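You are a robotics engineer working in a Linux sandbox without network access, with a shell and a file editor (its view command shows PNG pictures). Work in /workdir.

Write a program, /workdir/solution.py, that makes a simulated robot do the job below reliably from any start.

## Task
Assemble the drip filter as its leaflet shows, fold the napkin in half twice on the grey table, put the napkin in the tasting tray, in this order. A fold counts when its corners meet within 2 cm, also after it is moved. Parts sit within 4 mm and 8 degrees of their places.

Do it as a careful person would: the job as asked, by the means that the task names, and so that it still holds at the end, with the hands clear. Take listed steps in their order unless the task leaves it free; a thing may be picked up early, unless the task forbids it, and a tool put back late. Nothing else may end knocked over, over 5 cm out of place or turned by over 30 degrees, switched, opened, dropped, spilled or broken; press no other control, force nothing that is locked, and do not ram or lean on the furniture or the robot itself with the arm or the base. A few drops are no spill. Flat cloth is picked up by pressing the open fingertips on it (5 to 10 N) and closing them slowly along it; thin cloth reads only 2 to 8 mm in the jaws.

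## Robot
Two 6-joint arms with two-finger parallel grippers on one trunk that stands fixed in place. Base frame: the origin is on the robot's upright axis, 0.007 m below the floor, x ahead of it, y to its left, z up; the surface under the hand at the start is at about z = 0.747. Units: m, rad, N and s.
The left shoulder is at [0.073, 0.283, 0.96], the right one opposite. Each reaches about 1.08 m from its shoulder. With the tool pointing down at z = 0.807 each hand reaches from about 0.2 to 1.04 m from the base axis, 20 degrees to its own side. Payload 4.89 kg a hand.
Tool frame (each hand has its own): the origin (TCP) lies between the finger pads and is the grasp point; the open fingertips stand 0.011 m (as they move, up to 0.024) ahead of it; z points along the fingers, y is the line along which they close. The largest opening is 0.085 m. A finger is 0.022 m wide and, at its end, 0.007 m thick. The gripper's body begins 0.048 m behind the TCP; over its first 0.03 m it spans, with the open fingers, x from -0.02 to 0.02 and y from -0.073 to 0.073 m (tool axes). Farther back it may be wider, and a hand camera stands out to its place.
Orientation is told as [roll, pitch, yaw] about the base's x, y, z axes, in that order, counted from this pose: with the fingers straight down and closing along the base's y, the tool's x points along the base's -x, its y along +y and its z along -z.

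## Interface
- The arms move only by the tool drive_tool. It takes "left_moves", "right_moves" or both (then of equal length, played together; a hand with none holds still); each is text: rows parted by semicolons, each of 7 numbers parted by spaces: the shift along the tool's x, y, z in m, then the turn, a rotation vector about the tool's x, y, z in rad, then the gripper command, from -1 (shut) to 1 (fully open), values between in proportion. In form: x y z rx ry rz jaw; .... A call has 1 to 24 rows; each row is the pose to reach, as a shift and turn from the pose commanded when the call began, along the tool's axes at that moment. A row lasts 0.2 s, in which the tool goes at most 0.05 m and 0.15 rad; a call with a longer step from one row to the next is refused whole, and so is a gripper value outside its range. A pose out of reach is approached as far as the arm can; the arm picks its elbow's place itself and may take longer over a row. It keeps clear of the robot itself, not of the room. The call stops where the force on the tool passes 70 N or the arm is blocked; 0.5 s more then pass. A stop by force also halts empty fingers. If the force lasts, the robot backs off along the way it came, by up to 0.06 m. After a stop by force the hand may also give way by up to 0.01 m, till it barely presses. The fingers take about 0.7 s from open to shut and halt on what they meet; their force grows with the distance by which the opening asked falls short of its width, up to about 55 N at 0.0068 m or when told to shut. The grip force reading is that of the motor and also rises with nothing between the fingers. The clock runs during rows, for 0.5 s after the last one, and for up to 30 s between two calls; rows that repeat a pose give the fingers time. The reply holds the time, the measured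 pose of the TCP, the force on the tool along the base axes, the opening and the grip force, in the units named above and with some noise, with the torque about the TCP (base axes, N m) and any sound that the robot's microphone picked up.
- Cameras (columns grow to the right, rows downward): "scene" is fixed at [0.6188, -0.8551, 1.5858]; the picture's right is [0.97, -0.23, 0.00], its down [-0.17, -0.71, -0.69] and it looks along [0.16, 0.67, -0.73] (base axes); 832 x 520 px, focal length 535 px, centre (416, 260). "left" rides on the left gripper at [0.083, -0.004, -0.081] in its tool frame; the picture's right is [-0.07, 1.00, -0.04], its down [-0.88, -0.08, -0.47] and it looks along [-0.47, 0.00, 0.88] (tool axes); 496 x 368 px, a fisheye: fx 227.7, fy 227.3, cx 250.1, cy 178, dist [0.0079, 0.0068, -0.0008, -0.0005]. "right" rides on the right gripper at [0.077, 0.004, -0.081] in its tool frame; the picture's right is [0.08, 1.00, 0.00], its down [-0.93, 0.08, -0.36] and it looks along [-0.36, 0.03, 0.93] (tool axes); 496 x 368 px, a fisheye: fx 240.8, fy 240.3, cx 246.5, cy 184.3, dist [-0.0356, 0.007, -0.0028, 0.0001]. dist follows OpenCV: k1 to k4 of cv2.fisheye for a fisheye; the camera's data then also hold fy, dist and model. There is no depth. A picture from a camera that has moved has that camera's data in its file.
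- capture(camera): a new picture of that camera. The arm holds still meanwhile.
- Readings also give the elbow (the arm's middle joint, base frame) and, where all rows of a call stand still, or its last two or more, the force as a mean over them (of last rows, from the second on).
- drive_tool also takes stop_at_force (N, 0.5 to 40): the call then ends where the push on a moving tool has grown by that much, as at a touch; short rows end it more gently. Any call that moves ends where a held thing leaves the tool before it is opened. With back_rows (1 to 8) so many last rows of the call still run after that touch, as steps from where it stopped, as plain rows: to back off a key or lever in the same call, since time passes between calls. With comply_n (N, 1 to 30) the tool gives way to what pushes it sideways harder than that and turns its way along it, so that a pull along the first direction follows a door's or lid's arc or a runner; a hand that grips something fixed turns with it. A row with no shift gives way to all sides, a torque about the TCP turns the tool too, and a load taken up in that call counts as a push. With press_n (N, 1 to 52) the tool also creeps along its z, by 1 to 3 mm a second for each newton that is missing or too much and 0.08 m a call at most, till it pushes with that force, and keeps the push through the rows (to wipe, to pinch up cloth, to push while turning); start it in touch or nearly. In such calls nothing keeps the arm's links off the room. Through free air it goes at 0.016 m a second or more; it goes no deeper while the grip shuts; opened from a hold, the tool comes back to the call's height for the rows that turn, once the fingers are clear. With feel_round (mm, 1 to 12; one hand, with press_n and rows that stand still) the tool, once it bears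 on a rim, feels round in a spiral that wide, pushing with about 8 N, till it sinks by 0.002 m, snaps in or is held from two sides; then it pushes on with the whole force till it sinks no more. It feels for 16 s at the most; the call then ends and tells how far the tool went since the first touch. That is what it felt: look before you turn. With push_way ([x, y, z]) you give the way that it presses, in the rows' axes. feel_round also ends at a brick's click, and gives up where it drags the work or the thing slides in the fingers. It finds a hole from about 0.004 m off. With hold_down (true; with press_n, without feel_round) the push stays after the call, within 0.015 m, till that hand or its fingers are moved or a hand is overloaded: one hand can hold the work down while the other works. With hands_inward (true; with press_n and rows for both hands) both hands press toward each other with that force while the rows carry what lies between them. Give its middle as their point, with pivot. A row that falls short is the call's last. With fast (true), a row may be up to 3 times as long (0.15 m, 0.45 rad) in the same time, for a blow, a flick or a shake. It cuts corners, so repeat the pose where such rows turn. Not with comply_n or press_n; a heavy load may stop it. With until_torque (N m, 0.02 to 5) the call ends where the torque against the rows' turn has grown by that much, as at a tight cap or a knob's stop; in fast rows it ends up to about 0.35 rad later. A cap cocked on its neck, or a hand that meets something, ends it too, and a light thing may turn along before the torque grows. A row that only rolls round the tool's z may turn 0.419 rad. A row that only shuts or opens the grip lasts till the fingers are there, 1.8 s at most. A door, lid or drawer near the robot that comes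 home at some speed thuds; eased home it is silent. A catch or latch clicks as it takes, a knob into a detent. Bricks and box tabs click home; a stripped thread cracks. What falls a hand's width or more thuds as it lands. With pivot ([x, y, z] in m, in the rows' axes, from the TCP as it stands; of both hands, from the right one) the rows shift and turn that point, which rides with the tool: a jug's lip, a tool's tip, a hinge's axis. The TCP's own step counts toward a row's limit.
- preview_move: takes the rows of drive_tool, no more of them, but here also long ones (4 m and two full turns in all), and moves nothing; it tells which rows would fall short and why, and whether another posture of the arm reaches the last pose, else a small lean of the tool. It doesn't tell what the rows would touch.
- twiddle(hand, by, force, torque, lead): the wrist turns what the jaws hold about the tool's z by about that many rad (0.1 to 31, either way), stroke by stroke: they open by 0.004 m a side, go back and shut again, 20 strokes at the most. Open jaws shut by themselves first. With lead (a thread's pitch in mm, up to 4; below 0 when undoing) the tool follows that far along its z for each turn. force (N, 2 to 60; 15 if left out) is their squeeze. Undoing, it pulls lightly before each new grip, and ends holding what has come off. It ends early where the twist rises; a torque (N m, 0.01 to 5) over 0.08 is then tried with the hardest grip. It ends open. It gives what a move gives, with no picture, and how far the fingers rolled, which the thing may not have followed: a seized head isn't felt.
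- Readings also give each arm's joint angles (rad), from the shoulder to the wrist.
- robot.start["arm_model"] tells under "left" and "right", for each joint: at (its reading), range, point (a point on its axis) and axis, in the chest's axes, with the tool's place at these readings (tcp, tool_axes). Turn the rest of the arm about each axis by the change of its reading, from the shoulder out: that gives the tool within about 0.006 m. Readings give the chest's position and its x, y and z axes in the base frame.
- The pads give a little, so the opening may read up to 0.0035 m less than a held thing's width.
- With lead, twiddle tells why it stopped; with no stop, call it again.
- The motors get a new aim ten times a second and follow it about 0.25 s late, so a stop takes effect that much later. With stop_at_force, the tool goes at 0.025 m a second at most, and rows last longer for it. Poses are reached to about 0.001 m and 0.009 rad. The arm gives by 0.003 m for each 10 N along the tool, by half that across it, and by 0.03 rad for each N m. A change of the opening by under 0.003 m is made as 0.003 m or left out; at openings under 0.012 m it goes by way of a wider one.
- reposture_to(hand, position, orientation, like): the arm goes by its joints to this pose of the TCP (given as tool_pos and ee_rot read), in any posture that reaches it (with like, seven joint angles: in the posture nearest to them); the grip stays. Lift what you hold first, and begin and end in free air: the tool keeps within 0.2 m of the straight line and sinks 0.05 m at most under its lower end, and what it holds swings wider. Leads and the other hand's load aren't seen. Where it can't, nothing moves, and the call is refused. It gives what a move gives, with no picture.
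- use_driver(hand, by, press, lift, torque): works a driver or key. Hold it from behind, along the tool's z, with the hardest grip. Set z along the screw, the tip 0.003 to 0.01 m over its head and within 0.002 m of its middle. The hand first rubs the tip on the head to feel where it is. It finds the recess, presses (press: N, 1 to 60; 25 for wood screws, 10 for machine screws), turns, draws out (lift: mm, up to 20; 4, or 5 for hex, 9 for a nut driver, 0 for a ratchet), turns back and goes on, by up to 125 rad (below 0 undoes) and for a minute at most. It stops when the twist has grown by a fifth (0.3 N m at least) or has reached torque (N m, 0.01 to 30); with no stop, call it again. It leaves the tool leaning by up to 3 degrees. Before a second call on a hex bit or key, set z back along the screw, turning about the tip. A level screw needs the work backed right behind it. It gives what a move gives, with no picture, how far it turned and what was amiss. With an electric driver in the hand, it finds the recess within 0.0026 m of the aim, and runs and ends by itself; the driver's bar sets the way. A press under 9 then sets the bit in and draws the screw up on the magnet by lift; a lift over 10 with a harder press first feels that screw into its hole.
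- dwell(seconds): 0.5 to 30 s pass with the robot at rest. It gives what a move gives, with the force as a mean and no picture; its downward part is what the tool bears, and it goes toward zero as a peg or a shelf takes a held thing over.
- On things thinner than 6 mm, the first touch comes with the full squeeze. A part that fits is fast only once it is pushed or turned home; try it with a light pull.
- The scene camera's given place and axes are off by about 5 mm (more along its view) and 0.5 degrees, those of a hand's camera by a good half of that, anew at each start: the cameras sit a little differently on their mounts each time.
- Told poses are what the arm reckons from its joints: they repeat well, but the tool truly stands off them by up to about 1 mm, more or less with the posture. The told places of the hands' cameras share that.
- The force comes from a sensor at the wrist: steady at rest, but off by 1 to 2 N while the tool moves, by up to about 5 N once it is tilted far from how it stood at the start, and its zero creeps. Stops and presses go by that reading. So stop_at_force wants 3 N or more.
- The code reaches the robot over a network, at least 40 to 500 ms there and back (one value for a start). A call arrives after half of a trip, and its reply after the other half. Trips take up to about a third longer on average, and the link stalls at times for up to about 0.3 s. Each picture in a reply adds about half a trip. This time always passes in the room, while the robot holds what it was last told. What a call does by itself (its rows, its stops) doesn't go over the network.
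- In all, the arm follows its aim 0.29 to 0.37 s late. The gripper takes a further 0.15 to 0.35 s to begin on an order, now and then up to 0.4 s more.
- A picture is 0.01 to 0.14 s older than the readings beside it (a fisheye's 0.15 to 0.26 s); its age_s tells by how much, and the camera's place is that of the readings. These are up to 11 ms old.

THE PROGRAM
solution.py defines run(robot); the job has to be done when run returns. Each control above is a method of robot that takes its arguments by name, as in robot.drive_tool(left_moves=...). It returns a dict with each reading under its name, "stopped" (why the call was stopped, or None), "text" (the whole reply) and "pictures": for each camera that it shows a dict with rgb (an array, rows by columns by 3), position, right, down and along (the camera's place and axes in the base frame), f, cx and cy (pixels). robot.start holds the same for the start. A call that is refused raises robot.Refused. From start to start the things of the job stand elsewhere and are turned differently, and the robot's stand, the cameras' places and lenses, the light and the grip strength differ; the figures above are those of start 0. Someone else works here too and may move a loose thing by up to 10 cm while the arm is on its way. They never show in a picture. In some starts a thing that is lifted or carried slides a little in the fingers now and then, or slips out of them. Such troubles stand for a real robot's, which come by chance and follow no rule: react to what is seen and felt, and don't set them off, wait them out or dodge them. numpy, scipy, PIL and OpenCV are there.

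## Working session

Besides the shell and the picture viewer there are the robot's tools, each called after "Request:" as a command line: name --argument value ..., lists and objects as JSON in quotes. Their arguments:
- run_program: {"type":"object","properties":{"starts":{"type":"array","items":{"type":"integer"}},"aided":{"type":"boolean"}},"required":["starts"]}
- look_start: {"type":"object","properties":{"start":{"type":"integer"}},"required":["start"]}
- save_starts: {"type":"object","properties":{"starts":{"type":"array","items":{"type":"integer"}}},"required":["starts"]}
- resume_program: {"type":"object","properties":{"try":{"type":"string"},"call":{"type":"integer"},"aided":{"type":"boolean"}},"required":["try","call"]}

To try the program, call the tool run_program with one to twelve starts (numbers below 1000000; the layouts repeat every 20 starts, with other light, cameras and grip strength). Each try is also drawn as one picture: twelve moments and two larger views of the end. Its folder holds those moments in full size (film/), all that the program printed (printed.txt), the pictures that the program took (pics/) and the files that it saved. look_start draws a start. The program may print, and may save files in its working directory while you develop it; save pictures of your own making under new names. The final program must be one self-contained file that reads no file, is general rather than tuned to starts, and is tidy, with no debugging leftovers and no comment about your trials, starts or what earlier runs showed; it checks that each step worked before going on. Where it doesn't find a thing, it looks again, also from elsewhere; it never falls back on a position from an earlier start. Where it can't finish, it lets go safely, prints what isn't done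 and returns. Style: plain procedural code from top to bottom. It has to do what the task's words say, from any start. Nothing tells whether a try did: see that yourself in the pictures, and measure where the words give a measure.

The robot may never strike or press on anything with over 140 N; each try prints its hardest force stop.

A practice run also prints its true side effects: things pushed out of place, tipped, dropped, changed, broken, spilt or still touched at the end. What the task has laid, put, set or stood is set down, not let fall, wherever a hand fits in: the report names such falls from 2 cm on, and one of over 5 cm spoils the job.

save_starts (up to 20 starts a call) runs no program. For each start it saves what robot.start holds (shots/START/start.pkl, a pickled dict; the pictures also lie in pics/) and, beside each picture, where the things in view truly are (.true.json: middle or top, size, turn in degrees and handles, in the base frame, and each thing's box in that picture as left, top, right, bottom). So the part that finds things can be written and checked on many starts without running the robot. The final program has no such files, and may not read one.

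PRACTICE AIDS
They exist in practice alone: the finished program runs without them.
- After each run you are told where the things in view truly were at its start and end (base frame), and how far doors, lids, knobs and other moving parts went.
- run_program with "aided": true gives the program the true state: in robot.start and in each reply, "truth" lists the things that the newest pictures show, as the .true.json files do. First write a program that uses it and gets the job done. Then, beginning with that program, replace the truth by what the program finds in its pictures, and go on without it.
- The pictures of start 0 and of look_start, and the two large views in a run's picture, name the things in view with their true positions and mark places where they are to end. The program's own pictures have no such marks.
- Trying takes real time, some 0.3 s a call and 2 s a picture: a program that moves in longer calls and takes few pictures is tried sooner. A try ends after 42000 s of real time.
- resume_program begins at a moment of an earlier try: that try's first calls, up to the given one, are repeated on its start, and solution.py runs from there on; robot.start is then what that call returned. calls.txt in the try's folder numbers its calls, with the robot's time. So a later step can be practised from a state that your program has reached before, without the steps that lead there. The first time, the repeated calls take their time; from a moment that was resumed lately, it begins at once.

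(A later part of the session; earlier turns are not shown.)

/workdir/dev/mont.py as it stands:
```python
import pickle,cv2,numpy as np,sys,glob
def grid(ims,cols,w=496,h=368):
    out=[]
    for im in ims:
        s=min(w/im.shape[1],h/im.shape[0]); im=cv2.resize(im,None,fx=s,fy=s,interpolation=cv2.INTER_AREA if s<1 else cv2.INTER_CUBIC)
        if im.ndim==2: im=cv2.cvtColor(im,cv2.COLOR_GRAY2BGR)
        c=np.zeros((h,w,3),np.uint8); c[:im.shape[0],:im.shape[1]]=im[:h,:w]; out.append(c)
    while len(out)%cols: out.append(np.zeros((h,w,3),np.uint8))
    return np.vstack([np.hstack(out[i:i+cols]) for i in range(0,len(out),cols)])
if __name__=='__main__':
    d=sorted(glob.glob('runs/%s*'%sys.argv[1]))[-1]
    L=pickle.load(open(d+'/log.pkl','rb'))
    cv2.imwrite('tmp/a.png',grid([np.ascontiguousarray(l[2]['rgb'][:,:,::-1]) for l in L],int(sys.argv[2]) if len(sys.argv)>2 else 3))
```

```bash
cd /workdir && cat src/30_assembly.py
```

```text
# ---------------------------------------------------------------- looking over the table

def view_from(hand, xy, height, yaw, lean=0.0):
    """A picture from as near to this pose as the hand gets."""
    axes = attitude(yaw, lean)
    place = pull_into_reach(hand, at(xy, height), axes)
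    while place[2] < 0.3 and room_left(arm_balls(hand, place, axes, WIDE_OPEN)) < 0.015:
        place = pull_into_reach(hand, place + (-0.005, 0, 0.015), axes)
    spin = arm_shape(hand, place, axes)[2]
    park(other(hand))
    fly(hand, place, axes @ Rotation.from_euler("z", spin - np.clip(spin, -2.9, 2.9)).as_matrix(), WIDE_OPEN)
    return look(hand)


def feel_front():
    """Set the frame exactly on the table's front edge by touching it with both hands."""
    touches = []
    for hand, y in zip(HANDS, (-0.2, -0.5)):
        fly(hand, tips_at(np.array([-0.024, y, -0.012]), attitude(0)), attitude(0), 0.0)
        need(move(hand, tool_pose(hand)[0] + (0.028, 0, 0), stop_at_force=3.5, step=0.003), "the table's edge wasn't felt")
        touches.append(at(fingertips(hand) + (0.011, 0, 0), 0))
        travel({hand: [(touches[-1] + (-0.025, 0, z), None, None) for z in (0.012, 0.12)]})
    print("front", touches)
    line = touches[0] - touches[1]
    world["origin"] = world["origin"] + world["axes"] @ (touches[0] - line * touches[0][1] / line[1])
    world["axes"] = turned(world["axes"], bearing(line) - np.pi / 2)


def find_table():
    """Find the table's edges by sight and its height by touch."""
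    for ahead in (0.68, 0.75, 0.6):
        travel({hand: [(to_table((ahead, y, 1.1)), world["axes"].T @ attitude(0, -0.15), WIDE_OPEN)]
                for hand, y in zip(HANDS, (0.22, -0.38))})
        pictures = [look(hand) for hand in HANDS]
        if fit_table(pictures):
            break
    else:
        need(False, "the grey table isn't to be seen")
    grid = level_grid((0.0, -0.7), (0.25, -0.42), 0.002)
    view, seen = tint_view(pictures[1], grid)
    bare = seen & (abs(blur(view, 1.5) @ (1, 0, -1)) < 0.12) & (abs(blur(view, 1.5) - blur(view, 8))[..., 0] < 0.08)
    room = cv2.distanceTransform(np.pad(np.uint8(bare), 1), cv2.DIST_L2, 3)[1:-1, 1:-1]
    xy = grid.reshape(-1, 3)[room.argmax()]
    move("right", at(xy, 0.055), attitude(0), 0.0)
    need(feel_down("right", at(xy, -0.005)) > 0, "the table top wasn't felt")
    world["origin"] = world["origin"] + UP * (tool_pose("right")[0][2] - tips_ahead(0) + 0.0005)
    move("right", at(xy, 0.12))
    fit_table(pictures)
    feel_front()
    return pictures


def survey_views():
    return [view_from(*view) for view in (
        ("right", (0.27, -0.5), 0.17, 0.0), ("right", (0.31, -0.3), 0.17, 1.5), ("right", (0.27, -0.26), 0.17, 2.9, -0.3),
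        ("left", (0.19, -0.34), 0.17, 0.0), ("left", (0.19, -0.12), 0.17, 0.0), ("left", (0.31, -0.18), 0.17, -1.5),
        ("left", (0.2, -0.2), 0.17, -2.7))]


def look_for_tray():
    need(any(find_tray(view_from("right", *view)) for view in (
        ((0.22, -0.8), 0.27, 0.0), ((0.2, -0.74), 0.3, 1.5), ((0.2, -0.8), 0.3, -1.5))), "the tray isn't to be seen")


def note_part(name, foot):
    world["feet"][name] = foot
    world["things"][name] = (foot[:2], PARTS[name]["radius"] * world["scale"], foot[2] + PARTS[name]["height"] * world["scale"])


def survey():
    """Find the table and everything on it."""
    overview = find_table()
    look_for_tray()
    pictures = survey_views()
    find_leaflet(overview + pictures)
    find_heap(overview + pictures)
    world["scale"] = kit_scale(pictures)
    feet, _ = find_parts(pictures, list(PARTS))
    for name, foot in calibrate(pictures, feet).items():
        note_part(name, foot)


def search_again():
    """Look over the table again for every part that has nothing stacked on it."""
    if len(world["stacked"]) == 1:
        world["stacked"] = []
    names = [name for name in PARTS if name not in world["stacked"]]
    for _ in range(2):
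        pictures = survey_views()
        feet, scores = find_parts(pictures, names)
        missing = [name for name in names if scores[name] < (0.06 if name == "glass" else 0.22)]
        if not missing:
            break
    need(not missing, "not to be seen standing on the table: " + ", ".join(missing))
    for name in names:
        note_part(name, refine(pictures, name, feet[name]))


# ---------------------------------------------------------------- handling the filter's parts

# How each part is held, at the kit's nominal size: the width between the pads, how far the grip
# lies beside the part's axis (where a rim is pinched), the heights of the gripped face's top and
# of the fingertips, and the play that the fingers have on each side when they come and go.
GRIPS = {
    "coaster": [dict(width=0.012, aside=0.037, top=0.012, tips=0.006, play=0.006)],
    "glass": [dict(width=0.064, aside=0.0, top=0.078, tips=0.046, play=0.008)],
    "plate": [dict(width=0.080, aside=0.0, top=0.0165, tips=0.003, play=0.008),
              dict(width=0.0045, aside=0.0377, top=0.0165, tips=0.012, play=0.005)],
    "cup": [dict(width=0.055, aside=0.0, top=0.050, tips=0.020, play=0.008)],
    "press": [dict(width=0.0135, aside=0.0, top=0.040, tips=0.030, play=0.006)],
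    "lid": [dict(width=0.018, aside=0.0, top=0.028, tips=0.014, play=0.008)],
}


def grip_offset(grip, axes):
    """From the part's foot to the TCP of a hand that holds it with these axes."""
    sine, cosine, depth = abs(axes[2, 0]) + 1e-6, -axes[2, 2], grip["top"] - grip["tips"]
    if grip["aside"]:
        forward = 0.011 * cosine - (min(depth / sine, 0.022) * cosine - depth * sine / cosine) / 2
    else:
        forward = (depth - 0.011 * sine) / 2 * sine / cosine + 0.004 * sine
    return (at(forward * unit(axes[:2, 2]), grip["tips"] + 0.011 * sine)
            + axes @ (0, grip["aside"], -tips_ahead(grip["width"])))


def best_yaw(hand, name, foot, grip):
    """The merit of the roomiest way for this hand to hold the part there with this grip, and the tool's axes."""
    outward, best = bearing(foot - shoulder(hand)), (-np.inf, None)
    for turn in np.arange(-3, 3.1, 0.2):
        axes = attitude(outward + turn, grip["lean"])
        place = foot + grip_offset(grip, axes)
        if reaches(hand, place, axes) and reaches(hand, place + 0.025 * UP, axes):
            room = room_left(arm_balls(hand, place, axes, grip["free"]), [name] + world["stacked"] * bool(foot[2]))
            merit = 40 * min(room, 0.012) + 100 * min(room, 0.002) - 2 * abs(grip["lean"]) - 0.02 * abs(turn)
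            best = max(best, (merit, axes), key=first)
    return best


def best_grip(hand, name, most_lean):
    """The merit of the most upright and roomy grip by which this hand can take the part, and that grip."""
    fitting = [grip for grip in GRIPS[name] if grip["width"] * world["scale"] < WIDE_OPEN - 0.003]
    sized = {key: value * world["scale"] for key, value in fitting[world["missed"].count(name) % len(fitting)].items()}
    sized.update(hand=hand, free=min(sized["width"] + 2 * sized["play"], WIDE_OPEN))
    best = (-np.inf, None)
    for lean in sorted(np.arange(-most_lean, most_lean + 0.01, 0.08), key=abs):
        for aside in {sized["aside"], -sized["aside"]} if best[0] < 0.6 - 2 * abs(lean) else ():
            grip = dict(sized, lean=lean, aside=aside)
            merit, grip["axes"] = best_yaw(hand, name, world["feet"][name], grip)
            best = max(best, (merit, grip), key=first)
    return best


def sight(hand, name):
    """Look for the part near where it is thought to stand, and note its place. Tells whether it is there."""
    foot, score = spot(look(hand), name, world["feet"][name], 0.015)
    print(name, "seen %.1f %.2f" % (1000 * length(foot - world["feet"][name]), score))
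    if score < (0.2 if name == "glass" else 0.35):
        return False
    note_part(name, foot)
    return True


def holds(grip):
    return finger_gap(grip["hand"]) > max(grip["width"] - 0.0038, 0.0008)


def clear_above(name, grip):
    """How far the hand rises from its grip till the fingertips are well above the part."""
    return UP * (PARTS[name]["height"] * world["scale"] - grip["tips"] + 0.025)


def let_go(name, grip):
    """Open the fingers, in the cup only by a little, and rise clear of the part."""
    hand = grip["hand"]
    place, axes = tool_pose(hand)
    move(hand, place + UP * (0.004 if name == "press" and place[2] > 0.1 else 0.001))
    work_fingers(hand, grip["width"] + 0.003 if name == "press" else grip["free"])
    risen = place + clear_above(name, grip)
    travel({hand: [(risen - 0.015 * UP, None, None), (pull_into_reach(hand, risen, axes), None, None)]}, step=0.015)
    move(hand, gap=max(grip["free"], 0.06))


def take(name, grip):
    """Grip the part that the hand hovers over. Tells the way from its foot to the TCP, or None if that failed."""
    hand, foot = grip["hand"], world["feet"][name]
    place = foot + grip_offset(grip, grip["axes"])
    move(hand, gap=grip["free"])
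    move(hand, place + clear_above(name, grip) - 0.018 * UP, grip["axes"])
    if grip["aside"]:
        high = feel_down(hand, place)
        move(hand, tool_pose(hand)[0] + 0.0008 * UP)
    else:
        high = feel_down(hand, place + 0.005 * UP) + 0.005
    if high < 0.003:
        work_fingers(hand, grip["width"])
        move(hand, gap=max(grip["width"] - 0.0065, 0))
        if holds(grip):
            place, axes = tool_pose(hand)
            if grip["aside"]:
                return place - spot(look(hand), name, foot, 0.008)[0]
            return place - foot - axes[:, 1] * ((place - foot) @ axes[:, 1])
    world["missed"].append(name)
    let_go(name, grip)
    return None


def seat(name, grip, offset, target, axes):
    """Lower the held part onto the target; where it stops on a rim, try places round about."""
    hand, tries = grip["hand"], []
    shifts = [radius * heading(bearing(axes[:, 0]) + turn * np.pi / 3) for radius in (0.0014, 0.0028) for turn in (0, 3, 1, 4, 2, 5)]
    for shift in [(0, 0)] + shifts + [None]:
        back_to_best = shift is None or (tries and np.ptp([high for high, _ in tries]) > 0.0025)
        place = min(tries, key=first)[1] if back_to_best else target + offset + at(shift, 0)
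        if tries:
            move(hand, tool_pose(hand)[0] + 0.008 * UP)
        move(hand, at(place, tool_pose(hand)[0][2]), axes)
        if not holds(grip):
            return
        tries.append((feel_down(hand, place), place))
        print("%s %.1f" % ("HIGH" if target[2] else "put", 1000 * tries[-1][0]))
        if back_to_best or tries[-1][0] < 0.0025 or not target[2] or not holds(grip):
            return


def bring(name, grip, target):
    """Take the part and stand it on the target. Tells whether its place is known afterward."""
    hand, axes = grip["hand"], grip["axes"]
    park(other(hand))
    hover = world["feet"][name] + grip_offset(dict(grip, aside=0), axes) + clear_above(name, grip)
    fly(hand, pull_into_reach(hand, hover, axes), axes, max(grip["free"], 0.06))
    if not sight(hand, name):
        return False
    offset = take(name, grip)
    if offset is None:
        return sight(hand, name)
    del world["things"][name]
    load = np.c_[(PARTS[name]["radius"] * world["scale"] * ROUND[::9] - offset) @ axes, np.full(8, 0.004)]
    axes = best_yaw(hand, name, target, grip)[1]
    offset = axes @ grip["axes"].T @ offset
    move(hand, tool_pose(hand)[0] + (0.055 if name == "press" and world["feet"][name][2] else 0.012) * UP, step=0.008)
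    if holds(grip):
        fly(hand, target + offset + UP * (0.07 if name == "press" and target[2] else 0.02), axes, load=load)
    stack_stands = True
    if holds(grip) and target[2]:
        picture = look(hand)
        stack_stands = any(spot(picture, below, world["feet"][below], 0.004)[1] > 0.2 for below in world["stacked"])
    if holds(grip) and not stack_stands:
        target = world["feet"][name]
        axes, offset = grip["axes"], grip["axes"] @ axes.T @ offset
        fly(hand, target + offset + 0.02 * UP, axes, load=load)
    if holds(grip):
        seat(name, grip, offset, target, axes)
    foot = tool_pose(hand)[0] - tool_pose(hand)[1] @ axes.T @ offset
    note_part(name, at(foot, target[2] * (length((foot - target)[:2]) < 0.03)))
    let_go(name, grip)
    if name == "press" and world["feet"][name][2]:
        axes = attitude(bearing(foot - shoulder(hand)) - 2.4)
        fly(hand, at(foot, PARTS["lid"]["foot"] + 0.06) - 0.07 * axes[:, 0], axes)
    return stack_stands and sight(hand, name)


def free_spot(name, hands, site):
    """A clear place on the table that these hands reach upright, near to where the part stands."""
    best = (-np.inf, None)
    for foot in level_grid((0.06, -0.56), (0.34, -0.06), 0.02).reshape(-1, 3):
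        if all(reaches(hand, at(foot, 0.13), attitude(0)) for hand in hands):
            room = min(room_left(np.array([[*foot, 0.0]]), [name]), length(foot[:2] - site) - 0.06)
            best = max(best, (min(room, 0.075) - 0.03 * length(foot - world["feet"][name]), foot), key=first)
    need(best[0] > PARTS[name]["radius"], "there is no room to put the %s down" % name)
    return best[1]


def choose_site():
    """The hand that builds and the place for the stack that leaves the arms the most room for the napkin."""
    balls = []
    for hand, y in zip(HANDS, (-0.3, -0.62)):
        for x in (0.04, 0.18, 0.32):
            outward = bearing((x, y) - shoulder(hand)[:2])
            lean = next((l for l in np.arange(0, 0.9, 0.05) if reaches(hand, at((x, y), 0.03), attitude(outward, l))), 0.9)
            balls.append(arm_balls(hand, at((x, y), 0.025), attitude(outward, lean), 0.04))
    balls, options = np.vstack(balls), []
    for hand, low, high in (("left", (0.06, -0.12), (0.46, -0.055)), ("right", (0.3, -0.89), (0.55, -0.72))):
        for foot in level_grid(low, high, 0.01).reshape(-1, 3):
            disc = np.c_[foot + 0.046 * ROUND[::6], np.zeros(12)]
            if reaches(hand, at(foot, 0.21), attitude(0)) and room_left(disc, PARTS) > 0.02:
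                crowd = sum(length(foot - world["feet"][name]) < 0.11 for name in list(PARTS)[1:])
                options.append((min(room_beside(balls, foot[:2], 0.045, 0.175), 0.06) - 0.01 * crowd
                                - 0.02 * length(foot - world["feet"]["coaster"]) - 0.03 * (hand == "right"), hand, foot[:2]))
    need(options, "there is no free place for the filter")
    return max(options, key=first)[1:]


def assemble():
    """Stack the parts in the leaflet's order; one that is in the way, far off or badly seated is first put aside."""
    builder, site = choose_site()
    print(builder, site)
    for _ in range(20):
        name, *later = list(PARTS)[len(world["stacked"]):]
        target = at(site, PARTS[name]["foot"] * world["scale"])
        in_the_way = [n for n in later if name == "coaster" and length(world["feet"][n] - target) < 0.06 + PARTS[n]["radius"]]
        merit, grip = best_grip(builder, name, 0 if name == "press" else 0.16)
        if in_the_way or merit < -0.5 or world["feet"][name][2]:
            moved = (in_the_way + [name])[0]
            merit, grip = max((best_grip(hand, moved, 0.8) for hand in (builder, other(builder))),
                              key=lambda option: option[0] + 0.15 * bool(option[1] and option[1]["hand"] == builder))
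            need(merit > -3, "the %s is out of reach" % moved)
            known = bring(moved, grip, free_spot(moved, {grip["hand"], builder}, site))
        else:
            known = bring(name, grip, target)
        if not known:
            search_again()
        elif length(world["feet"][name] - target) < (0.008 if name == "coaster" else 0.003):
            world["stacked"].append(name)
            if not later:
                return
            site = site + (world["feet"][name][:2] - site) * {"glass": 0.5, "press": 0}.get(name, 1)
    need(False, "the %s won't go into its place" % name)
```

```bash
cd /workdir && cat src/40_napkin.py src/45_open.py
```

```text
# ---------------------------------------------------------------- seeing the napkin

def napkin_view(picture, low=(-0.02, -0.8), high=(0.5, -0.05), step=0.0015):
    """The napkin on a level grid: where it lies, how bright its stripes are there, and what is in view."""
    grid = level_grid(low, high, step, 0.002)
    view, seen = tint_view(picture, grid)
    seen &= grid[..., 0] > 0
    red = blur(view @ (1, -1, 0), 0.8)
    core = largest_patch(morph(morph(seen & (red > 0.36), cv2.MORPH_CLOSE, int(0.014 / step) | 1), cv2.MORPH_OPEN, 5))
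    level = np.median(red[core]) if core.any() else 1.0
    body = seen & (red > 0.5 * level) & morph(core, cv2.MORPH_DILATE, int(0.012 / step) | 1)
    cloth = largest_patch(morph(body, cv2.MORPH_CLOSE, int(0.024 / step) | 1))
    green = np.where(cloth, view[..., 1], np.median(view[..., 1][core]) if core.any() else 0)
    stripes = cv2.morphologyEx(blur(green, 0.8), cv2.MORPH_TOPHAT, np.ones((int(0.02 / step),) * 2))
    seen[[0, -1]] = seen[:, [0, -1]] = False
    return dict(grid=grid, step=step, cloth=cloth, seen=seen, stripes=stripes * np.clip(1 - red / level, 0, 1))


def read_off(sheet, layer, points):
    """A layer of a napkin view at these points of the table."""
    return sample(np.float32(sheet[layer]), ((points - sheet["grid"][0, 0, :2]) / sheet["step"])[..., ::-1])


def outline(sheet):
    """The napkin's outline as points 1 mm apart."""
    rim = max(cv2.findContours(np.uint8(sheet["cloth"]), cv2.RETR_EXTERNAL, cv2.CHAIN_APPROX_NONE)[0], key=len)[:, 0]
    points = gaussian_filter1d(sheet["grid"][rim[:, 1], rim[:, 0], :2], 1.0, 0, mode="wrap")
    run = np.r_[0, np.cumsum(length(np.diff(points, axis=0)))]
    return np.stack([np.interp(np.arange(0, run[-1], 0.001), run, points[:, k]) for k in (0, 1)], 1)


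def find_corners(sheet):
    """The outline's corners in turn: tip, the two sides' directions, and how much each looks like one of the napkin's own.

    Those are square, and a stripe runs beside one of their sides, a sixth of the napkin's length away.
    """
    if sheet["cloth"].sum() < 500:
        return []
    points, corners = outline(sheet), []
    sharpness = (unit(np.roll(points, 25, 0) - points) * unit(np.roll(points, -25, 0) - points)).sum(1)
    for i in np.flatnonzero((sharpness > -0.75) & (sharpness == maximum_filter1d(sharpness, 41, mode="wrap"))):
        sides = [points[(i + way * np.arange(6, 42)) % len(points)] for way in (-1, 1)]
        ways = np.array([unit(side[18:].mean(0) - side[:18].mean(0)) for side in sides])
        if np.linalg.det(ways) > -0.2 or read_off(sheet, "seen", points[i] + 0.008 * ROUND[::6, :2]).min() < 1:
            continue
        tip = sides[0].mean(0) + ways[0] * np.linalg.solve(ways.T, sides[1].mean(0) - sides[0].mean(0))[0]
        tip = tip if length(tip - points[i]) < 0.008 else points[i]
        marks = []
        for across, along in (ways, ways[::-1]):
            patch = tip + np.arange(0.01, 0.09, 0.001)[:, None, None] * across + np.arange(0.006, 0.045, 0.003)[:, None] * along
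            stripes = np.minimum(read_off(sheet, "stripes", patch) / 0.25, 1)
            marks.append(stripes[34:52].max(0).mean() - stripes[:27].max(0).mean() - 0.5 * stripes[60:].max(0).mean())
        square = np.exp(-(ways[0] @ ways[1] / 0.4) ** 2)
        corners.append(dict(tip=tip, ways=ways, run=0.001 * i, own=square * (0.3 + 0.7 * max(*marks, 0)), stripe=np.argmax(marks)))
    return corners


def square_corner(sheet, outward, reach=0.1):
    """The right angle that best fits the outline where it sticks out farthest this way, and how well it does."""
    points = outline(sheet)
    points = points[read_off(sheet, "seen", points[:, None] + 0.004 * ROUND[::9, :2]).min(1) == 1]
    tip = points[np.argmax(points @ heading(outward))]
    points = points[length(points - tip) < reach]

    def misfit(values):
        return ((points - values[:2]) @ heading(values[2] + np.pi * np.array([0.75, -0.75])).T).min(1)

    fit = least_squares(misfit, (*tip, outward), loss="soft_l1", f_scale=0.001, x_scale=(1, 1, 20))
    return dict(tip=fit.x[:2], ways=heading(fit.x[2] + np.pi * np.array([0.75, -0.75])), own=np.mean(abs(fit.fun) < 0.005))


def side_length(sheet, ways):
    """The square napkin's side: three times the spacing of its stripes, which run along one of these ways."""
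    matches = 0
    for way in ways:
        profile = np.histogram(sheet["grid"][..., :2] @ way, 2000, (-1, 1), weights=sheet["stripes"])[0]
        profile = gaussian_filter1d(profile, 3) - gaussian_filter1d(profile, 20)
        matches += np.array([profile[lag:] @ profile[:-lag] for lag in range(85, 130)])
    return 0.003 * (85 + matches.argmax())


def open_edge(sheet):
    """The two near corners, if the napkin lies open with a straight edge toward the robot."""
    left, right = (square_corner(sheet, side * 0.75 * np.pi) for side in (1, -1))
    line = right["tip"] - left["tip"]
    straight = min(left["ways"][0] @ unit(line), -right["ways"][1] @ unit(line)) > 0.98
    print("edge %.3f side %.3f" % (length(line), side_length(sheet, left["ways"])), straight, left["own"], right["own"])
    if straight and min(left["own"], right["own"]) > 0.7 and sheet["cloth"].sum() * sheet["step"] ** 2 > 0.062:
        return left, right
    return None


# ---------------------------------------------------------------- opening the napkin out

PINCH = 0.034  # how wide the fingers start when they pinch up cloth
LANE = -0.41  # the y along which the napkin is laid out


def fingertips(hand):
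    place, axes = tool_pose(hand)
    return place + axes[:, 2] * tips_ahead(finger_gap(hand))


def tips_at(point, axes, gap=0.0):
    """The TCP's place with the lowest edge of the fingertips at this point."""
    return point - axes[:, 2] * tips_ahead(gap) + UP * (0.011 * abs(axes[2, 0]) + (gap / 2 + 0.007) * abs(axes[2, 1]))


def has_cloth(hand):
    return world["jaws"][hand] == 0 and finger_gap(hand) > 0.0006


def see_napkin():
    """A view of the whole napkin from above."""
    for view in (((0.25, -0.46), 0.32, 0.0), ((0.15, -0.5), 0.32, 1.5), ((0.2, -0.3), 0.32, 1.5)):
        sheet = napkin_view(view_from("right", *view))
        if sheet["cloth"].sum() > 4000:
            return sheet
    need(False, "the napkin isn't to be seen")


def pinch_place(sheet, tip, axes):
    """The place nearest to a corner's tip where both open fingertips bear on cloth."""
    places = level_grid(tip - 0.07, tip + 0.07, 0.0015)[..., :2].reshape(-1, 2)
    across = unit(axes[:2, 1])
    soles = np.array([side * (PINCH / 2 + 0.008) * across + end * 0.011 * across[::-1] * (1, -1) for side in (1, -1) for end in (1, -1)])
    points = places[:, None] + soles
    off_cloth = (1 - read_off(sheet, "cloth", points)) * read_off(sheet, "seen", points) + (points[..., 0] < 0.003)
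    return places[np.argmin(length(places - tip) + (off_cloth > 0.5).sum(1))]


def pinch_options(hand, sheet, corner, toward, strict=1.0):
    """The best ways to pinch up a corner with the jaws about across this direction: cost, axes and the arm's balls."""
    yaw = bearing(max(corner["ways"], key=lambda way: way @ toward)) if corner["own"] > 0.5 else bearing(toward)
    options = []
    for turn in np.arange(-1.6, 1.7, 0.2):
        xy = pinch_place(sheet, corner["tip"], attitude(yaw + turn))
        for lean in np.arange(-0.8, 0.9, 0.1):
            axes = attitude(yaw + turn, lean)
            if all(reaches(hand, tips_at(at(xy, z), axes), axes) for z in (0, 0.07)):
                balls = arm_balls(hand, tips_at(at(xy, 0.003), axes), axes, PINCH)
                if room_left(balls) > 0.004:
                    options.append((lean ** 2 + 0.3 * abs(lean) + 0.5 * strict * abs(turn), axes, balls))
    return sorted(options, key=first)[:25]


def plan_pair(sheet, left, right, strict=1.0):
    """The cost of pinching up these corners with the left and right hand, and each hand's corner and axes."""
    line = right["tip"] - left["tip"]
    best = (np.inf, None)
    for (left_cost, left_axes, a), (right_cost, right_axes, b) in product(
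            pinch_options("left", sheet, left, line, strict), pinch_options("right", sheet, right, -line, strict)):
        if np.min(length(a[:, None, :3] - b[:, :3]) - a[:, 3:] - b[:, 3]) > 0.015:
            best = min(best, (left_cost + right_cost, dict(right=(right, right_axes), left=(left, left_axes))), key=first)
    return best


def pinch(hand, xy, axes):
    """Pinch up the cloth there; if it stays down, try wider and harder. Tells whether it is held."""
    for gap, force in ((PINCH, 8), (PINCH + 0.006, 10)):
        move(hand, tips_at(at(xy, 0.03), axes, gap), axes, gap)
        move(hand, tips_at(at(xy, 0.012), axes, gap))
        feel_down(hand, tips_at(at(xy, 0.001), axes, gap))
        place, now = tool_pose(hand)
        if send_rows({hand: [(place, now, g) for g in np.linspace(gap, 0, 8)]}, press_n=force, push_way=list(-now[2])):
            move(hand, gap=0.0)
        print(hand, "pinch", xy, "%.1f" % (1000 * finger_gap(hand)))
        if has_cloth(hand):
            return True
        travel({hand: [(place + 0.02 * UP, None, 0.01), (None, None, gap)]})
    return False


def pinch_corners(sheet, plan):
    """Pinch each hand's corner after a closer look, since the cloth may have shifted. Tells whether all are held."""
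    for hand, (corner, axes) in plan.items():
        xy = pinch_place(sheet, corner["tip"], axes)
        fly(hand, pull_into_reach(hand, tips_at(at(xy, 0.09), axes), axes), axes, PINCH)
        close = napkin_view(look(hand), xy - 0.13, xy + 0.13, 0.001)
        points = close["grid"][close["cloth"] & (length(close["grid"][..., :2] - corner["tip"]) < 0.05)][:, :2]
        if len(points) < 300:
            return False
        tip = points[np.argmin(points @ corner["ways"].sum(0))]
        print("closer", 1000 * (tip - corner["tip"]))
        if length(tip - corner["tip"]) > 0.045 or not pinch(hand, pinch_place(close, tip, axes), axes):
            return False
    return True


def turned(axes, angle):
    return Rotation.from_euler("z", angle).as_matrix() @ axes


def cloth_pose(hand, point, upright):
    """The pose with the shut fingertips at this point, tilted outward as far as the arm's reach asks."""
    hinge = at(heading(bearing(point - shoulder(hand)) - np.pi / 2), 0)
    for tilt in np.arange(0, 0.85, 0.04):
        axes = Rotation.from_rotvec(tilt * hinge).as_matrix() @ upright
        if arm_shape(hand, tips_at(point, axes), axes)[1] > 0.015:
            break
    return pull_into_reach(hand, tips_at(point, axes), axes), axes, None


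def edge_poses(hold, middle, turn=0.0):
    """The hands' poses with the held edge's middle there and turned by so much from along the table's front.

    The hold tells, for each hand, how far to the left of that middle it grips and its axes.
    """
    return {hand: cloth_pose(hand, middle + turned((0, aside, 0), turn), turned(axes, turn)) for hand, (aside, axes) in hold.items()}


def carry_edge(hold, stages, **options):
    """Take the held edge through stages of (middle, turn). Tells whether all hands still hold it."""
    poses = [edge_poses(hold, *stage) for stage in stages]
    if all(map(has_cloth, hold)):
        travel({hand: [pose[hand] for pose in poses] for hand in hold}, **options)
    return all(map(has_cloth, hold))


def drop_cloth(hands):
    """Lower what these hands hold to the table, open them and rise."""
    travel({hand: [(tool_pose(hand)[0] - UP * max(fingertips(hand)[2] - 0.015, 0) * has_cloth(hand), None, None)] for hand in hands})
    travel({hand: [(None, None, 0.015), (None, None, 0.03)] for hand in hands})
    travel({hand: [(pull_into_reach(hand, tool_pose(hand)[0] + 0.09 * UP, tool_pose(hand)[1]), None, None)] for hand in hands}, step=0.02)


def lift_corners(plan):
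    """Lift the pinched corners over the table's front and draw them taut. Tells the hold and its width."""
    tips = np.array([fingertips(hand) for hand in HANDS if hand in plan])
    middle, width = tips.mean(0), length(tips[0] - tips[-1])
    turn = wrap(bearing(tips[-1] - tips[0]) + np.pi / 2) if width else 0.0
    upright = {}
    for hand, (_, axes) in plan.items():
        inward = -SIDE[hand] * np.pi / 2
        twist = np.clip(wrap(bearing(axes[:, 1]) - turn - np.pi / 2 - inward), -1.2, 1.2)
        upright[hand] = attitude(inward, 0.3 * (0 < width < 0.22)) @ turned(np.eye(3), -twist)

    def hold(apart):
        return {hand: (SIDE[hand] * apart / 2, axes) for hand, axes in upright.items()}

    goal = np.array([0.03, LANE, 0.33])
    carry_edge(hold(width), [(at(middle, 0.06), turn)] + [
        (at(middle, 0.2) * (1 - share) + share * goal, turn * (1 - share)) for share in np.linspace(0, 1, 4)], step=0.035)
    if width and carry_edge(hold(width - 0.012), [(goal,)]):
        carry_edge(hold(0.4), [(goal,)], stop_at_force=3, step=0.012)
        print("stretch %.3f -> %.3f" % (width, length(fingertips("left") - fingertips("right"))))
        width = length(fingertips("left") - fingertips("right")) - 0.015
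    return hold(width), width


def drape(hold, hanging):
    """Draw the hanging cloth over the table's front edge, which smooths it, till its lower end lies on the top."""
    far = next((x for x in np.arange(min(hanging, 0.36), 0.15, -0.01) if all(
        pose[1][:, 2] @ hold[hand][1][:, 2] > 0.85 and room_left(arm_balls(hand, *pose[:2], 0.03)) > 0.01
        for z in (0.03, 0.15) for hand, pose in edge_poses(hold, (x, LANE, z)).items())), 0.15)
    end = (far, LANE, min(0.035 + (hanging - far) / 0.45, 0.25))
    print("drape", end)
    carry_edge(hold, [((x, LANE, z),) for x, z in ((-0.05, 0.33), (-0.05, 0.12), (0.04, 0.05))])
    return carry_edge(hold, [((far - 0.04, LANE, 0.035),), (end,)], step=0.028)


def worth(corner):
    """How likely a corner of the outline is at or near one of the napkin's own: sharp ones often are."""
    return max(corner["own"], min(corner["ways"][0] @ corner["ways"][1] + 0.1, 0.5))


def choose_corners(sheet, two):
    """The corners to take next: two that seem to end one edge if there are such, else the most likely one."""
    corners, round_trip = [c for c in find_corners(sheet) if c["tip"][0] > 0], 0.001 * len(outline(sheet))
    pairs = []
    for a, b in permutations(corners, 2) if two else ():
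        chord, arc = length(a["tip"] - b["tip"]), round_trip / 2 - abs(abs(b["run"] - a["run"]) - round_trip / 2)
        merit = worth(a) + worth(b) + 4 * min(chord, 0.66 - chord) - 5 * max(arc - 0.36, 0) - (a["tip"][0] + b["tip"][0]) / 2
        if chord > 0.15 and merit > 1.0 and (b["tip"] - a["tip"])[1] < 0.4 * chord:
            pairs.append((merit, (a, b)))
    options = []
    for merit, pair in sorted(pairs, key=first)[-5:]:
        cost, plan = plan_pair(sheet, *pair)
        options.append((2 + merit - 0.2 * cost, plan))
    for corner, hand in product(sorted(corners, key=worth)[-3:], HANDS):
        for cost, axes, _ in pinch_options(hand, sheet, corner, np.array([0.5, -1 if hand == "left" else 1]))[:1]:
            options.append((worth(corner) - 0.2 * cost, {hand: (corner, axes)}))
    need(options and max(options, key=first)[0] > -np.inf, "no corner of the napkin is in reach")
    return max(options, key=first)[1]


def open_napkin():
    """Lift the napkin by its corners and lay it out again, till a whole edge lies toward the robot. Tells that edge's ends."""
    for _ in range(10):
        sheet = see_napkin()
        edge = open_edge(sheet)
        if edge and length(edge[0]["tip"] - edge[1]["tip"]) > side_length(sheet, edge[0]["ways"]) - 0.02:
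            return np.array([corner["tip"] for corner in edge])
        plan = choose_corners(sheet, not edge)
        print("area %.3f" % (sheet["cloth"].sum() * sheet["step"] ** 2), [(h, c["tip"], round(c["own"], 2)) for h, (c, _) in plan.items()])
        if pinch_corners(sheet, plan):
            hold, width = lift_corners(plan)
            drape(hold, np.hypot(0.31, max(0.28 - width, 0)))
        drop_cloth([hand for hand in plan if world["jaws"][hand] < 0.05])
    need(False, "the napkin won't lie open")
```

```bash
cd /workdir && cat src/47_fold.py src/50_main.py dev/tail.py; cat dev/p.sh dev/sum.sh
```

```text
# ---------------------------------------------------------------- folding the napkin

# A pinch from above gathers the cloth and lifts only its top layer. So to fold and carry the napkin,
# an edge is slid out over the table's front and gripped by its faces, one finger above the other.
GRIP_LANE = -0.36
GRIP_LINE = -0.002  # the fingertips' x in that grip
GRIP_TILT = 1.0
INSET = 0.02  # how far from its ends an edge is gripped for a fold


def tilted(axes, tilt, turn=0.0):
    """These axes tilted by so much from straight down toward the table's back, and then turned."""
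    return Rotation.from_euler("yz", [-tilt, turn]).as_matrix() @ axes


def edge_hold(hand, aside, splay=0.0):
    """How a hand holds an edge this far left of its middle, with the fingers turned by the splay."""
    return aside, tilted(tilted(attitude(-SIDE[hand] * np.pi / 2), GRIP_TILT, splay), -GRIP_TILT)


def lower_finger_at(point, axes, gap):
    """The pose in which the lower finger's pad ends at this point."""
    return point - axes[:, 2] * tips_ahead(gap) + axes[:, 1] * np.sign(axes[2, 1]) * gap / 2, axes, gap


def slide(xy, yaw, goal, goal_yaw):
    """Press the open fingers lightly on the napkin there, and slide it along with them."""
    place = tips_at(at(xy, 0.002), attitude(yaw), WIDE_OPEN)
    fly("right", place + 0.025 * UP, attitude(yaw), WIDE_OPEN)
    feel_down("right", place)
    start = (*tool_pose("right"), WIDE_OPEN)
    end = (at(goal, start[0][2]), attitude(goal_yaw), WIDE_OPEN)
    count = min(24, 3 + int(length(end[0] - start[0]) / 0.007 + abs(goal_yaw - yaw) / 0.06))
    send_rows({"right": [between("right", start, end, share) for share in np.linspace(0, 1, count)]}, press_n=3)
    move("right", tool_pose("right")[0] + 0.05 * UP)


def slide_edge(edge, x, behind, yaw=0.0):
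    """Slide the napkin, pressed this far behind an edge, till that edge lies along the table's front at this x."""
    turn = wrap(bearing(edge[1] - edge[0]) + np.pi / 2)
    slide(edge.mean(0) + behind * heading(turn), yaw + turn, (x + behind, GRIP_LANE), yaw - 0.06 * turn)


def near_edge():
    """The ends of the napkin's near edge, seen from close by."""
    sheet = napkin_view(view_from("right", (0.07, GRIP_LANE), 0.14, 0.0), (-0.01, -0.65), (0.2, -0.1), 0.001)
    return np.array([square_corner(sheet, side * 0.75 * np.pi, 0.08)["tip"] for side in (1, -1)])


def grip_line(axes):
    """How near to the table's front the middle of the lower fingertip may come."""
    return GRIP_LINE - 0.011 * abs(tilted(axes, GRIP_TILT)[0, 0])


def grip_edge(hold, overhang):
    """Come up under the overhanging edge, shut the fingers on it and lift. Tells whether it is held."""
    def poses(stages):
        return {hand: [lower_finger_at((grip_line(axes) + x, GRIP_LANE + aside, z), tilted(axes, GRIP_TILT), gap)
                       for x, z, gap in stages] for hand, (aside, axes) in hold.items()}

    below = -overhang - 0.007
    for hand, (pose,) in poses([(below, 0.05, 0.06)]).items():
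        fly(hand, *pose)
    travel(poses([(below, below, 0.06)]), step=0.03)
    travel(poses([(0, below, 0.06), (0, 0.002, 0.05)]), step=0.008)
    travel(poses([(0, 0.003, gap) for gap in np.linspace(0.045, 0, 10)]))
    for hand in hold: snap("shut %.4f" % finger_gap(hand), hand, True)
    travel({hand: [cloth_pose(hand, np.array([x, GRIP_LANE + 0.98 * aside, z]), tilted(axes, tilt))
                   for x, z, tilt in ((0.01, 0.05, 0.95), (0.06, 0.19, 0.45))] for hand, (aside, axes) in hold.items()}, step=0.028)
    return all(map(has_cloth, hold))


def fold_over(edge, overhang, side):
    """Lift the napkin by its near edge, lay its other end on the table and this edge onto that end."""
    print("edge", edge.ravel())
    slide_edge(edge, -overhang, 0.06)
    aside = length(edge[1] - edge[0]) / 2 - INSET
    hold = dict(right=edge_hold("right", -aside), left=edge_hold("left", aside, -0.3 * (aside < 0.1)))
    slack = {hand: (0.98 * aside, axes) for hand, (aside, axes) in hold.items()}
    if (grip_edge(hold, overhang) and carry_edge(slack, [((0.04, LANE, 0.33),)]) and drape(slack, side - overhang + 0.02)
            and carry_edge(slack, [((0.23, LANE, 0.13),)], step=0.025)):
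        ends = [square_corner(napkin_view(look(hand), (-0.02, -0.75), (0.2, -0.15), 0.001), SIDE[hand] * 0.75 * np.pi, 0.08) for hand in HANDS]
        line = ends[1]["tip"] - ends[0]["tip"]
        turn = bearing(line) + np.pi / 2
        print("ends", [(e["tip"], round(e["own"], 2)) for e in ends], length(line))
        travel({hand: [cloth_pose(hand, at(ends[0]["tip"] + line / 2, z) + turned((overhang + grip_line(axes) + short, aside, 0), turn), tilted(axes, tilt, turn))
                       for short, z, tilt in ((0.09, 0.1, 0.5), (0.02, 0.05, 0.9), (0, 0.02, 0.9), (0, 0.008, 0.9))]
                for hand, (aside, axes) in slack.items()}, step=0.012)
        for hand in hold: snap("down", hand, True)
        travel({hand: [lower_finger_at(fingertips(hand) + at(-back * heading(turn), back / 10), tool_pose(hand)[1], gap)
                       for back, gap in ((0, 0.008), (0, 0.016), (0, 0.025), (overhang + 0.015, 0.025))] for hand in hold}, step=0.01)
    drop_cloth(hold)


def four_corners(sheet):
    """The folded napkin's corners: near left, near right, far right and far left."""
    corners = np.array([square_corner(sheet, angle * np.pi)["tip"] for angle in (0.75, -0.75, -0.25, 0.25)])
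    print("sides", length(corners - np.roll(corners, -1, 0)))
    snap("folded", "right")
    return corners


def fold_napkin():
    slide_edge(open_napkin(), 0.02, 0.09)
    edge = near_edge()
    side = length(edge[1] - edge[0])
    fold_over(edge, 0.019, side)
    slide_edge(four_corners(see_napkin())[[3, 0]], 0.02, side / 2, np.pi / 2)
    fold_over(near_edge(), 0.023, side)
    return four_corners(see_napkin())


def put_in_tray(corners):
    hand, overhang = "right", 0.026
    look_for_tray()
    middle, yaw, size = world["tray"]
    print(world["tray"])
    slide_edge(corners[:2], -overhang, 0.065)
    grip_edge({hand: edge_hold(hand, -0.015)}, overhang)
    home = GRIP_LINE + overhang - length(corners[2] - corners[1]) / 2
    travel({hand: [cloth_pose(hand, at(middle, z) + turned((ahead, -0.015, 0), yaw), tilted(attitude(np.pi / 2), tilt, yaw)) for ahead, z, tilt in (
        (size / 2 + 0.02, 0.2, 0.5), (size / 2 + 0.02, 0.15, 0.5), (0.03, 0.07, 0.75), (home + 0.005, 0.04, 0.75), (home, 0.016, 0.75))]}, step=0.02)
    place, axes = tool_pose(hand)
    move(hand, place + 0.008 * UP, gap=0.022)
    move(hand, place + 0.01 * UP - 0.07 * axes[:, 2], step=0.01)
    view_from("right", (0.22, -0.8), 0.27, 0.0)
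    snap("end", "right")


# ---------------------------------------------------------------- the job

def run(robot):
    start = robot.start
    world.clear()
    world.update(robot=robot, reply=start, origin=np.array([0, 0, 0.745]), axes=np.eye(3), scale=1.0,
                 jaws={hand: start[hand + "_finger_gap"] for hand in HANDS},
                 shoulders={hand: np.add(start["arm_model"][hand]["point"][0], start["chest position"]) for hand in HANDS},
                 mounts={hand: np.zeros(6) for hand in HANDS}, things={}, feet={}, stacked=[], missed=[],
                 leaflet=(np.array([0.42, 0.0]), np.array([1.0, 0.0])))
    survey()
    assemble()


# ================================================================ dev tail
import pickle as _pk, time as _time, traceback as _tb, sys as _sys, copy as _copy, builtins as _bi
DEV = dict(pics=[], truth={}, n=0, trace=[], marks={})
FULL = {'coaster': 'coaster', 'glass': 'tasting glass', 'plate': 'filter plate', 'cup': 'filter cup', 'press': 'filter press', 'lid': 'filter lid'}
np.set_printoptions(precision=4, suppress=True, linewidth=200)

def trace(*a):
    DEV['trace'].append(' '.join(str(x) for x in a))

def print(*a):
    trace('  #', *a)

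def _stack(n=3):
    f, out = _sys._getframe(2), []
    while f and f.f_code.co_name != 'run':
        if f.f_code.co_name not in ('send_rows', 'travel', 'move', 'call'):
            out.append(f.f_code.co_name + (':' + f.f_locals['name'] if isinstance(f.f_locals.get('name'), str) and len(out) < 2 else ''))
        f = f.f_back
    return '<'.join(out[:n])

def _state():
    return _copy.deepcopy({k: v for k, v in world.items() if k not in ('robot', 'reply') and not k.startswith('pic')})

class _Proxy:
    def __init__(self, robot):
        self.r, self.start, self.Refused = robot, robot.start, robot.Refused
        self.take(robot.start)
    def take(self, r):
        tr = r.get('truth') or []
        for t in (tr['things'] if isinstance(tr, dict) else tr):
            DEV['truth'][t['name']] = dict(t, call=DEV['n'])
    def __getattr__(self, m):
        def call(**kw):
            r = getattr(self.r, m)(**kw)
            DEV['n'] += 1
            self.take(r)
            if m == 'capture':
                trace(DEV['n'], 'pic', len(DEV['pics']), kw['camera'], _stack())
            else:
                hs = [h for h in HANDS if h + '_moves' in kw] or HANDS
                snd = [l for l in r['text'].split('\n') if 'sound' in l.lower() or 'heard' in l.lower() or 'felt' in l.lower() or 'first touch' in l.lower()]
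                trace(DEV['n'], '%.0fs' % r['time'], _stack(), *['%s %s g%.4f F%s' % (h[0].upper(), to_table(r[h + '_tool_pos']), r[h + '_finger_gap'], r[h + '_wrist_force']) for h in hs], r['stopped'] or '', *snd)
            return r
        return call

_look = look
def look(hand):
    p = _look(hand)
    DEV['pics'].append(dict(pic={k: v for k, v in p.items() if k != 'log'}, where=_stack(5), truth=dict(DEV['truth']), world=_state(), call=DEV['n']))
    return p

def mark(tag):
    DEV['marks'][tag] = (DEV['n'], _state(), dict(DEV['truth']))
    trace('MARK', tag, DEV['n'], np.round(corners() * 1000).astype(int).tolist() if 'napkin' in DEV['truth'] and DEV['truth']['napkin']['call'] > 0 else '')

def _marked(fn):
    def wrapped(*a, **k):
        mark(fn.__name__ + str(sum(t.startswith(fn.__name__) for t in DEV['marks'])))
        return fn(*a, **k)
    return wrapped

for _n in ('assemble', 'see_napkin', 'fold_over', 'fold_napkin', 'put_in_tray'):
    if _n in globals():
        globals()[_n] = _marked(globals()[_n])

_run = run
def run(robot):
    t0 = _time.process_time()
    try:
        globals().get('experiment', _run)(_Proxy(robot))
    except Exception:
        trace(_tb.format_exc())
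        _bi.print(_tb.format_exc().strip().split("\n")[-1])
    mark('end')
    trace('cpu %.0f' % (_time.process_time() - t0))
    open('trace.txt', 'w').write('\n'.join(DEV['trace']) + '\n')
    _pk.dump(DEV['pics'], open('log.pkl', 'wb'))
    _pk.dump(DEV['marks'], open('marks.pkl', 'wb'))

def resume(robot, folder, mark=None, pic=None):
    world.clear()
    if mark:
        DEV['n'], state, DEV['truth'] = _pk.load(open('/workdir/runs/%s/marks.pkl' % folder, 'rb'))[mark]
    else:
        l = _pk.load(open('/workdir/runs/%s/log.pkl' % folder, 'rb'))[pic]
        DEV['n'], state, DEV['truth'] = l['call'], l['world'], l['truth']
    world.update(state, robot=robot)
    world['reply'] = robot.dwell(seconds=0.5)

def true_foot(name):
    t = DEV['truth'][FULL[name]]
    return to_table(t['centre']) - UP * t['size'][2] / 2, t['tilt']

def corners():
    return to_table(DEV['truth']['napkin']['own_corners'])

def snap(tag, camera='scene', zoom=False, quiet=False):
    p = world['robot'].capture(camera=camera)['pictures'][camera]
    im = np.ascontiguousarray(p['rgb'][:, :, ::-1])
    if camera == 'scene':
        c = (world['origin'] + world['axes'] @ (0.15, -0.62, 0.05) - p['position']) @ np.stack([p['right'], p['down'], p['along']], 1)
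        u, v = (c[:2] / c[2] * p['f'] + (p['cx'], p['cy'])).astype(int)
        im = cv2.resize(im[max(v - 120, 0):v + 120, max(u - 160, 0):u + 160], None, fx=1.55, fy=1.55, interpolation=cv2.INTER_CUBIC)
    if zoom:
        im = cv2.resize(im[120:300, 130:370], None, fx=2, fy=2, interpolation=cv2.INTER_CUBIC)
    cv2.putText(im, '%d %s' % (DEV['n'], tag), (5, 15), 0, .5, (0, 255, 255))
    DEV['snaps'] = DEV.get('snaps', 0) + 1
    cv2.imwrite('snap%02d.png' % DEV['snaps'], im)
    if 'napkin' in DEV['truth'] and not quiet:
        print(tag, DEV['n'], np.round(corners() * 1000).astype(int).tolist(), DEV['truth']['napkin']['lies_open'], 'top %.0f' % (1000 * (DEV['truth']['napkin']['top_z'] - world['origin'][2])))
grep -h "#\|Error\|held thing\|File\|MARK" /workdir/runs/$1*/trace.txt | cut -c1-200
for d in /workdir/runs/$1*; do echo -n "${d##*/}: "; grep "#\|^RuntimeError\|^[A-Za-z]*Error\|cpu\|held thing" $d/trace.txt | sed 's/^[0-9]* [0-9]*s \([^ ]*\) .*held thing.*/LOST \1/' | cut -c1-160 | tr '\n' ';' | sed 's/  */ /g; s/# //g'; echo; done
```

View /workdir/start0/pics/000_scene.png

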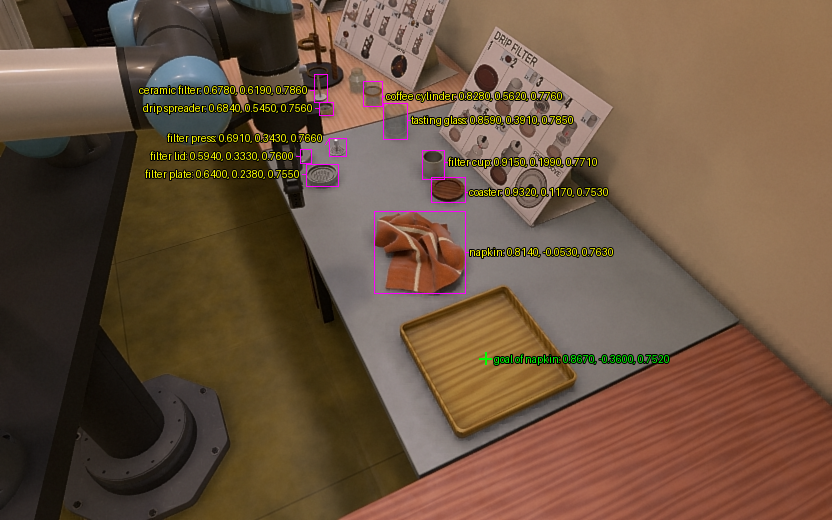

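```bash
cd /workdir && cat dev/lay.py dev/off.py dev/nv.py dev/e13.py dev/e8.py; ls runs | tr '\n' ' '; df -h /workdir | tail -1
```

```text
exec(open('/workdir/dev/off.py').read())
import json
def q4(h,place,axes):
    (wrist,knuckle,forearm,elbow),spare,spin=arm_shape(h,place,axes)
    root=shoulder(h); out=unit(at((forearm-root)[:2],0))
    f=forearm-elbow
    a=np.arctan2(f@out,f[2])%(2*np.pi)
    pitch=np.arctan2(axes[:,2]@out,-axes[2,2])
    return a+pitch, length((forearm-root)[:2])
def layout(k):
    t=json.load(open(glob.glob('shots/%d/pics/*scene*.true.json'%k)[0])); t=t['things'] if isinstance(t,dict) else t
    g=[x for x in t if x['name']=='grey table'][0]
    fresh(g['top'][2]); world['axes']=Rotation.from_euler('z',np.radians(g['yaw']+90)).as_matrix()
    world['origin']=np.array(g['top'])-world['axes']@(0.35,-0.472,0)
    return {x['name']:x for x in t}
if __name__=='__main__':
  for k in range(20):
    layout(k); s='%2d L%s R%s'%(k,np.round(shoulder('left')[:2],2),np.round(shoulder('right')[:2],2))
    for y,yaw,tilt,x in ((-.42,0,1.1,-.055),(-.5,0,1.0,-.006),(-.5,0,.8,-.05),(-.5,-.25,1.0,-.05),(-.52,-.35,1.05,-.05)):
        axes = nosing(yaw, tilt); place = np.array([x, y, -0.035]) - 0.016 * axes[:, 2]+0.035*axes[:,1]*np.sign(axes[2,1])
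        s+='  %.2f/%.2f'%q4('right',place,axes)
    print(s)
# offline loader: exec's src/*.py into this namespace and converts logged pictures
import glob,sys,pickle,time
sys.path.insert(0,'/workdir/dev')
for _f in sorted(glob.glob('/workdir/src/*.py')): exec(compile(open(_f).read(),_f,'exec'))
from mont import grid as montage
import data
FULL={'coaster':'coaster','glass':'tasting glass','plate':'filter plate','cup':'filter cup','press':'filter press','lid':'filter lid'}
def conv(p):
    p=dict(p); p.setdefault('tool',p.get('R')); p['log']=np.log(p['rgb'].astype(np.float32)+8); return p
def fresh(z):
    world.clear(); world.update(origin=np.array([0,0,z]),axes=np.eye(3),mounts={h:np.zeros(6) for h in HANDS},things={},shoulders={'left':np.array([.06,.42,.96]),'right':np.array([.06,-.42,.96])})
def logged(run):
    return pickle.load(open(sorted(glob.glob('/workdir/runs/%s*'%run))[-1]+'/log.pkl','rb'))
def use(l):
    world.clear(); world.update(l['world']); return conv(l['pic'])
def draw(p,sh,cs,truth=None,tag=''):
    g=sh['grid']; v,seen=plan_view(p,g)
    im=np.uint8(np.clip(np.exp(v)-8,0,255)*(0.5+0.5*seen[...,None]))[...,::-1].copy()
    im[...,0]=np.maximum(im[...,0],np.uint8(np.clip(sh['stripes']/.25,0,1)*255))
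    k=sh['step']/0.0013*max(1,0.5/(g.shape[0]*sh['step'])); im=cv2.resize(im[::-1,::-1],None,fx=k,fy=k)
    px=lambda q:tuple(int(x) for x in ((g[-1,-1,:2]-q[:2])/sh['step']*k+k/2)[::-1])
    if sh['cloth'].any():
        for q in outline(sh)[::4]: cv2.circle(im,px(q),0,(0,0,0))
    for c in cs:
        for w in c['ways']: cv2.line(im,px(c['tip']),px(c['tip']+.025*w),(0,255,255))
        cv2.putText(im,'%.2f'%c['own'],px(c['tip']),0,.45,(255,255,255))
    if truth and 'napkin' in truth:
        for q in to_table(truth['napkin']['own_corners']): cv2.circle(im,px(q),3,(0,255,0))
    cv2.putText(im,tag,(3,12),0,.5,(0,255,255)); return im
# python3 dev/nv.py RUN cols [filter] -> plan views of napkin pictures
exec(open('/workdir/dev/off.py').read())
ims=[]
for d in sorted(glob.glob('/workdir/runs/%s*'%sys.argv[1])):
  for i,l in enumerate(logged(d.split('/')[-1])):
    if any(f in l['where'] or f==str(i) for f in (sys.argv[3:] or ['see_napkin'])):
        p=use(l)
        if 'view_from' in l['where']: sh=napkin_view(p,(-0.05,-0.76),(0.46,-0.2))
        else: c=to_table(p['tcp'])[:2]; sh=napkin_view(p,c-(.2,.15),c+(.1,.15),.001)
        ims.append(draw(p,sh,find_corners(sh),l['truth'],'%s p%d c%d'%(d.split('start')[-1],i,l['call'])))
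n=int(sys.argv[2]); w=min(430,1800//n)
cv2.imwrite('/workdir/tmp/a.png',montage(ims,n,w,int(w*.91)))

def experiment(robot):
    resume(robot, '034_start21', mark='fold_over1')
    fold_over(near_edge(), 0.023, 0.33)
    put_in_tray(four_corners(see_napkin()))

def experiment(robot):
    resume(robot, '022_start21', mark='fold_back0')
    drop_cloth(HANDS)
    feel_front()
    put_in_tray(fold_napkin())
002_start6 003_start13 004_start13 005_start8 006_start6 007_start20 007_start21 007_start22 007_start23 007_start24 007_start25 007_start26 007_start27 007_start28 007_start29 008_start30 008_start31 008_start32 008_start33 008_start34 008_start35 008_start36 008_start37 008_start38 008_start39 009_start20 010_start20 011_start20 011_start21 011_start30 011_start38 012_start20 012_start21 012_start30 012_start38 013_start21 014_start21 015_start20 015_start21 015_start24 015_start29 015_start31 015_start35 016_start24 016_start29 016_start31 017_start20 018_start20 019_start20 020_start20 021_start21 022_start21 023_start21 024_start21 025_start21 026_start21 027_start21 028_start21 029_start21 030_start21 031_start21 032_start21 033_start21 034_start21 035_start21 /dev/vda        252G  3.1G   79G   4% /
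```

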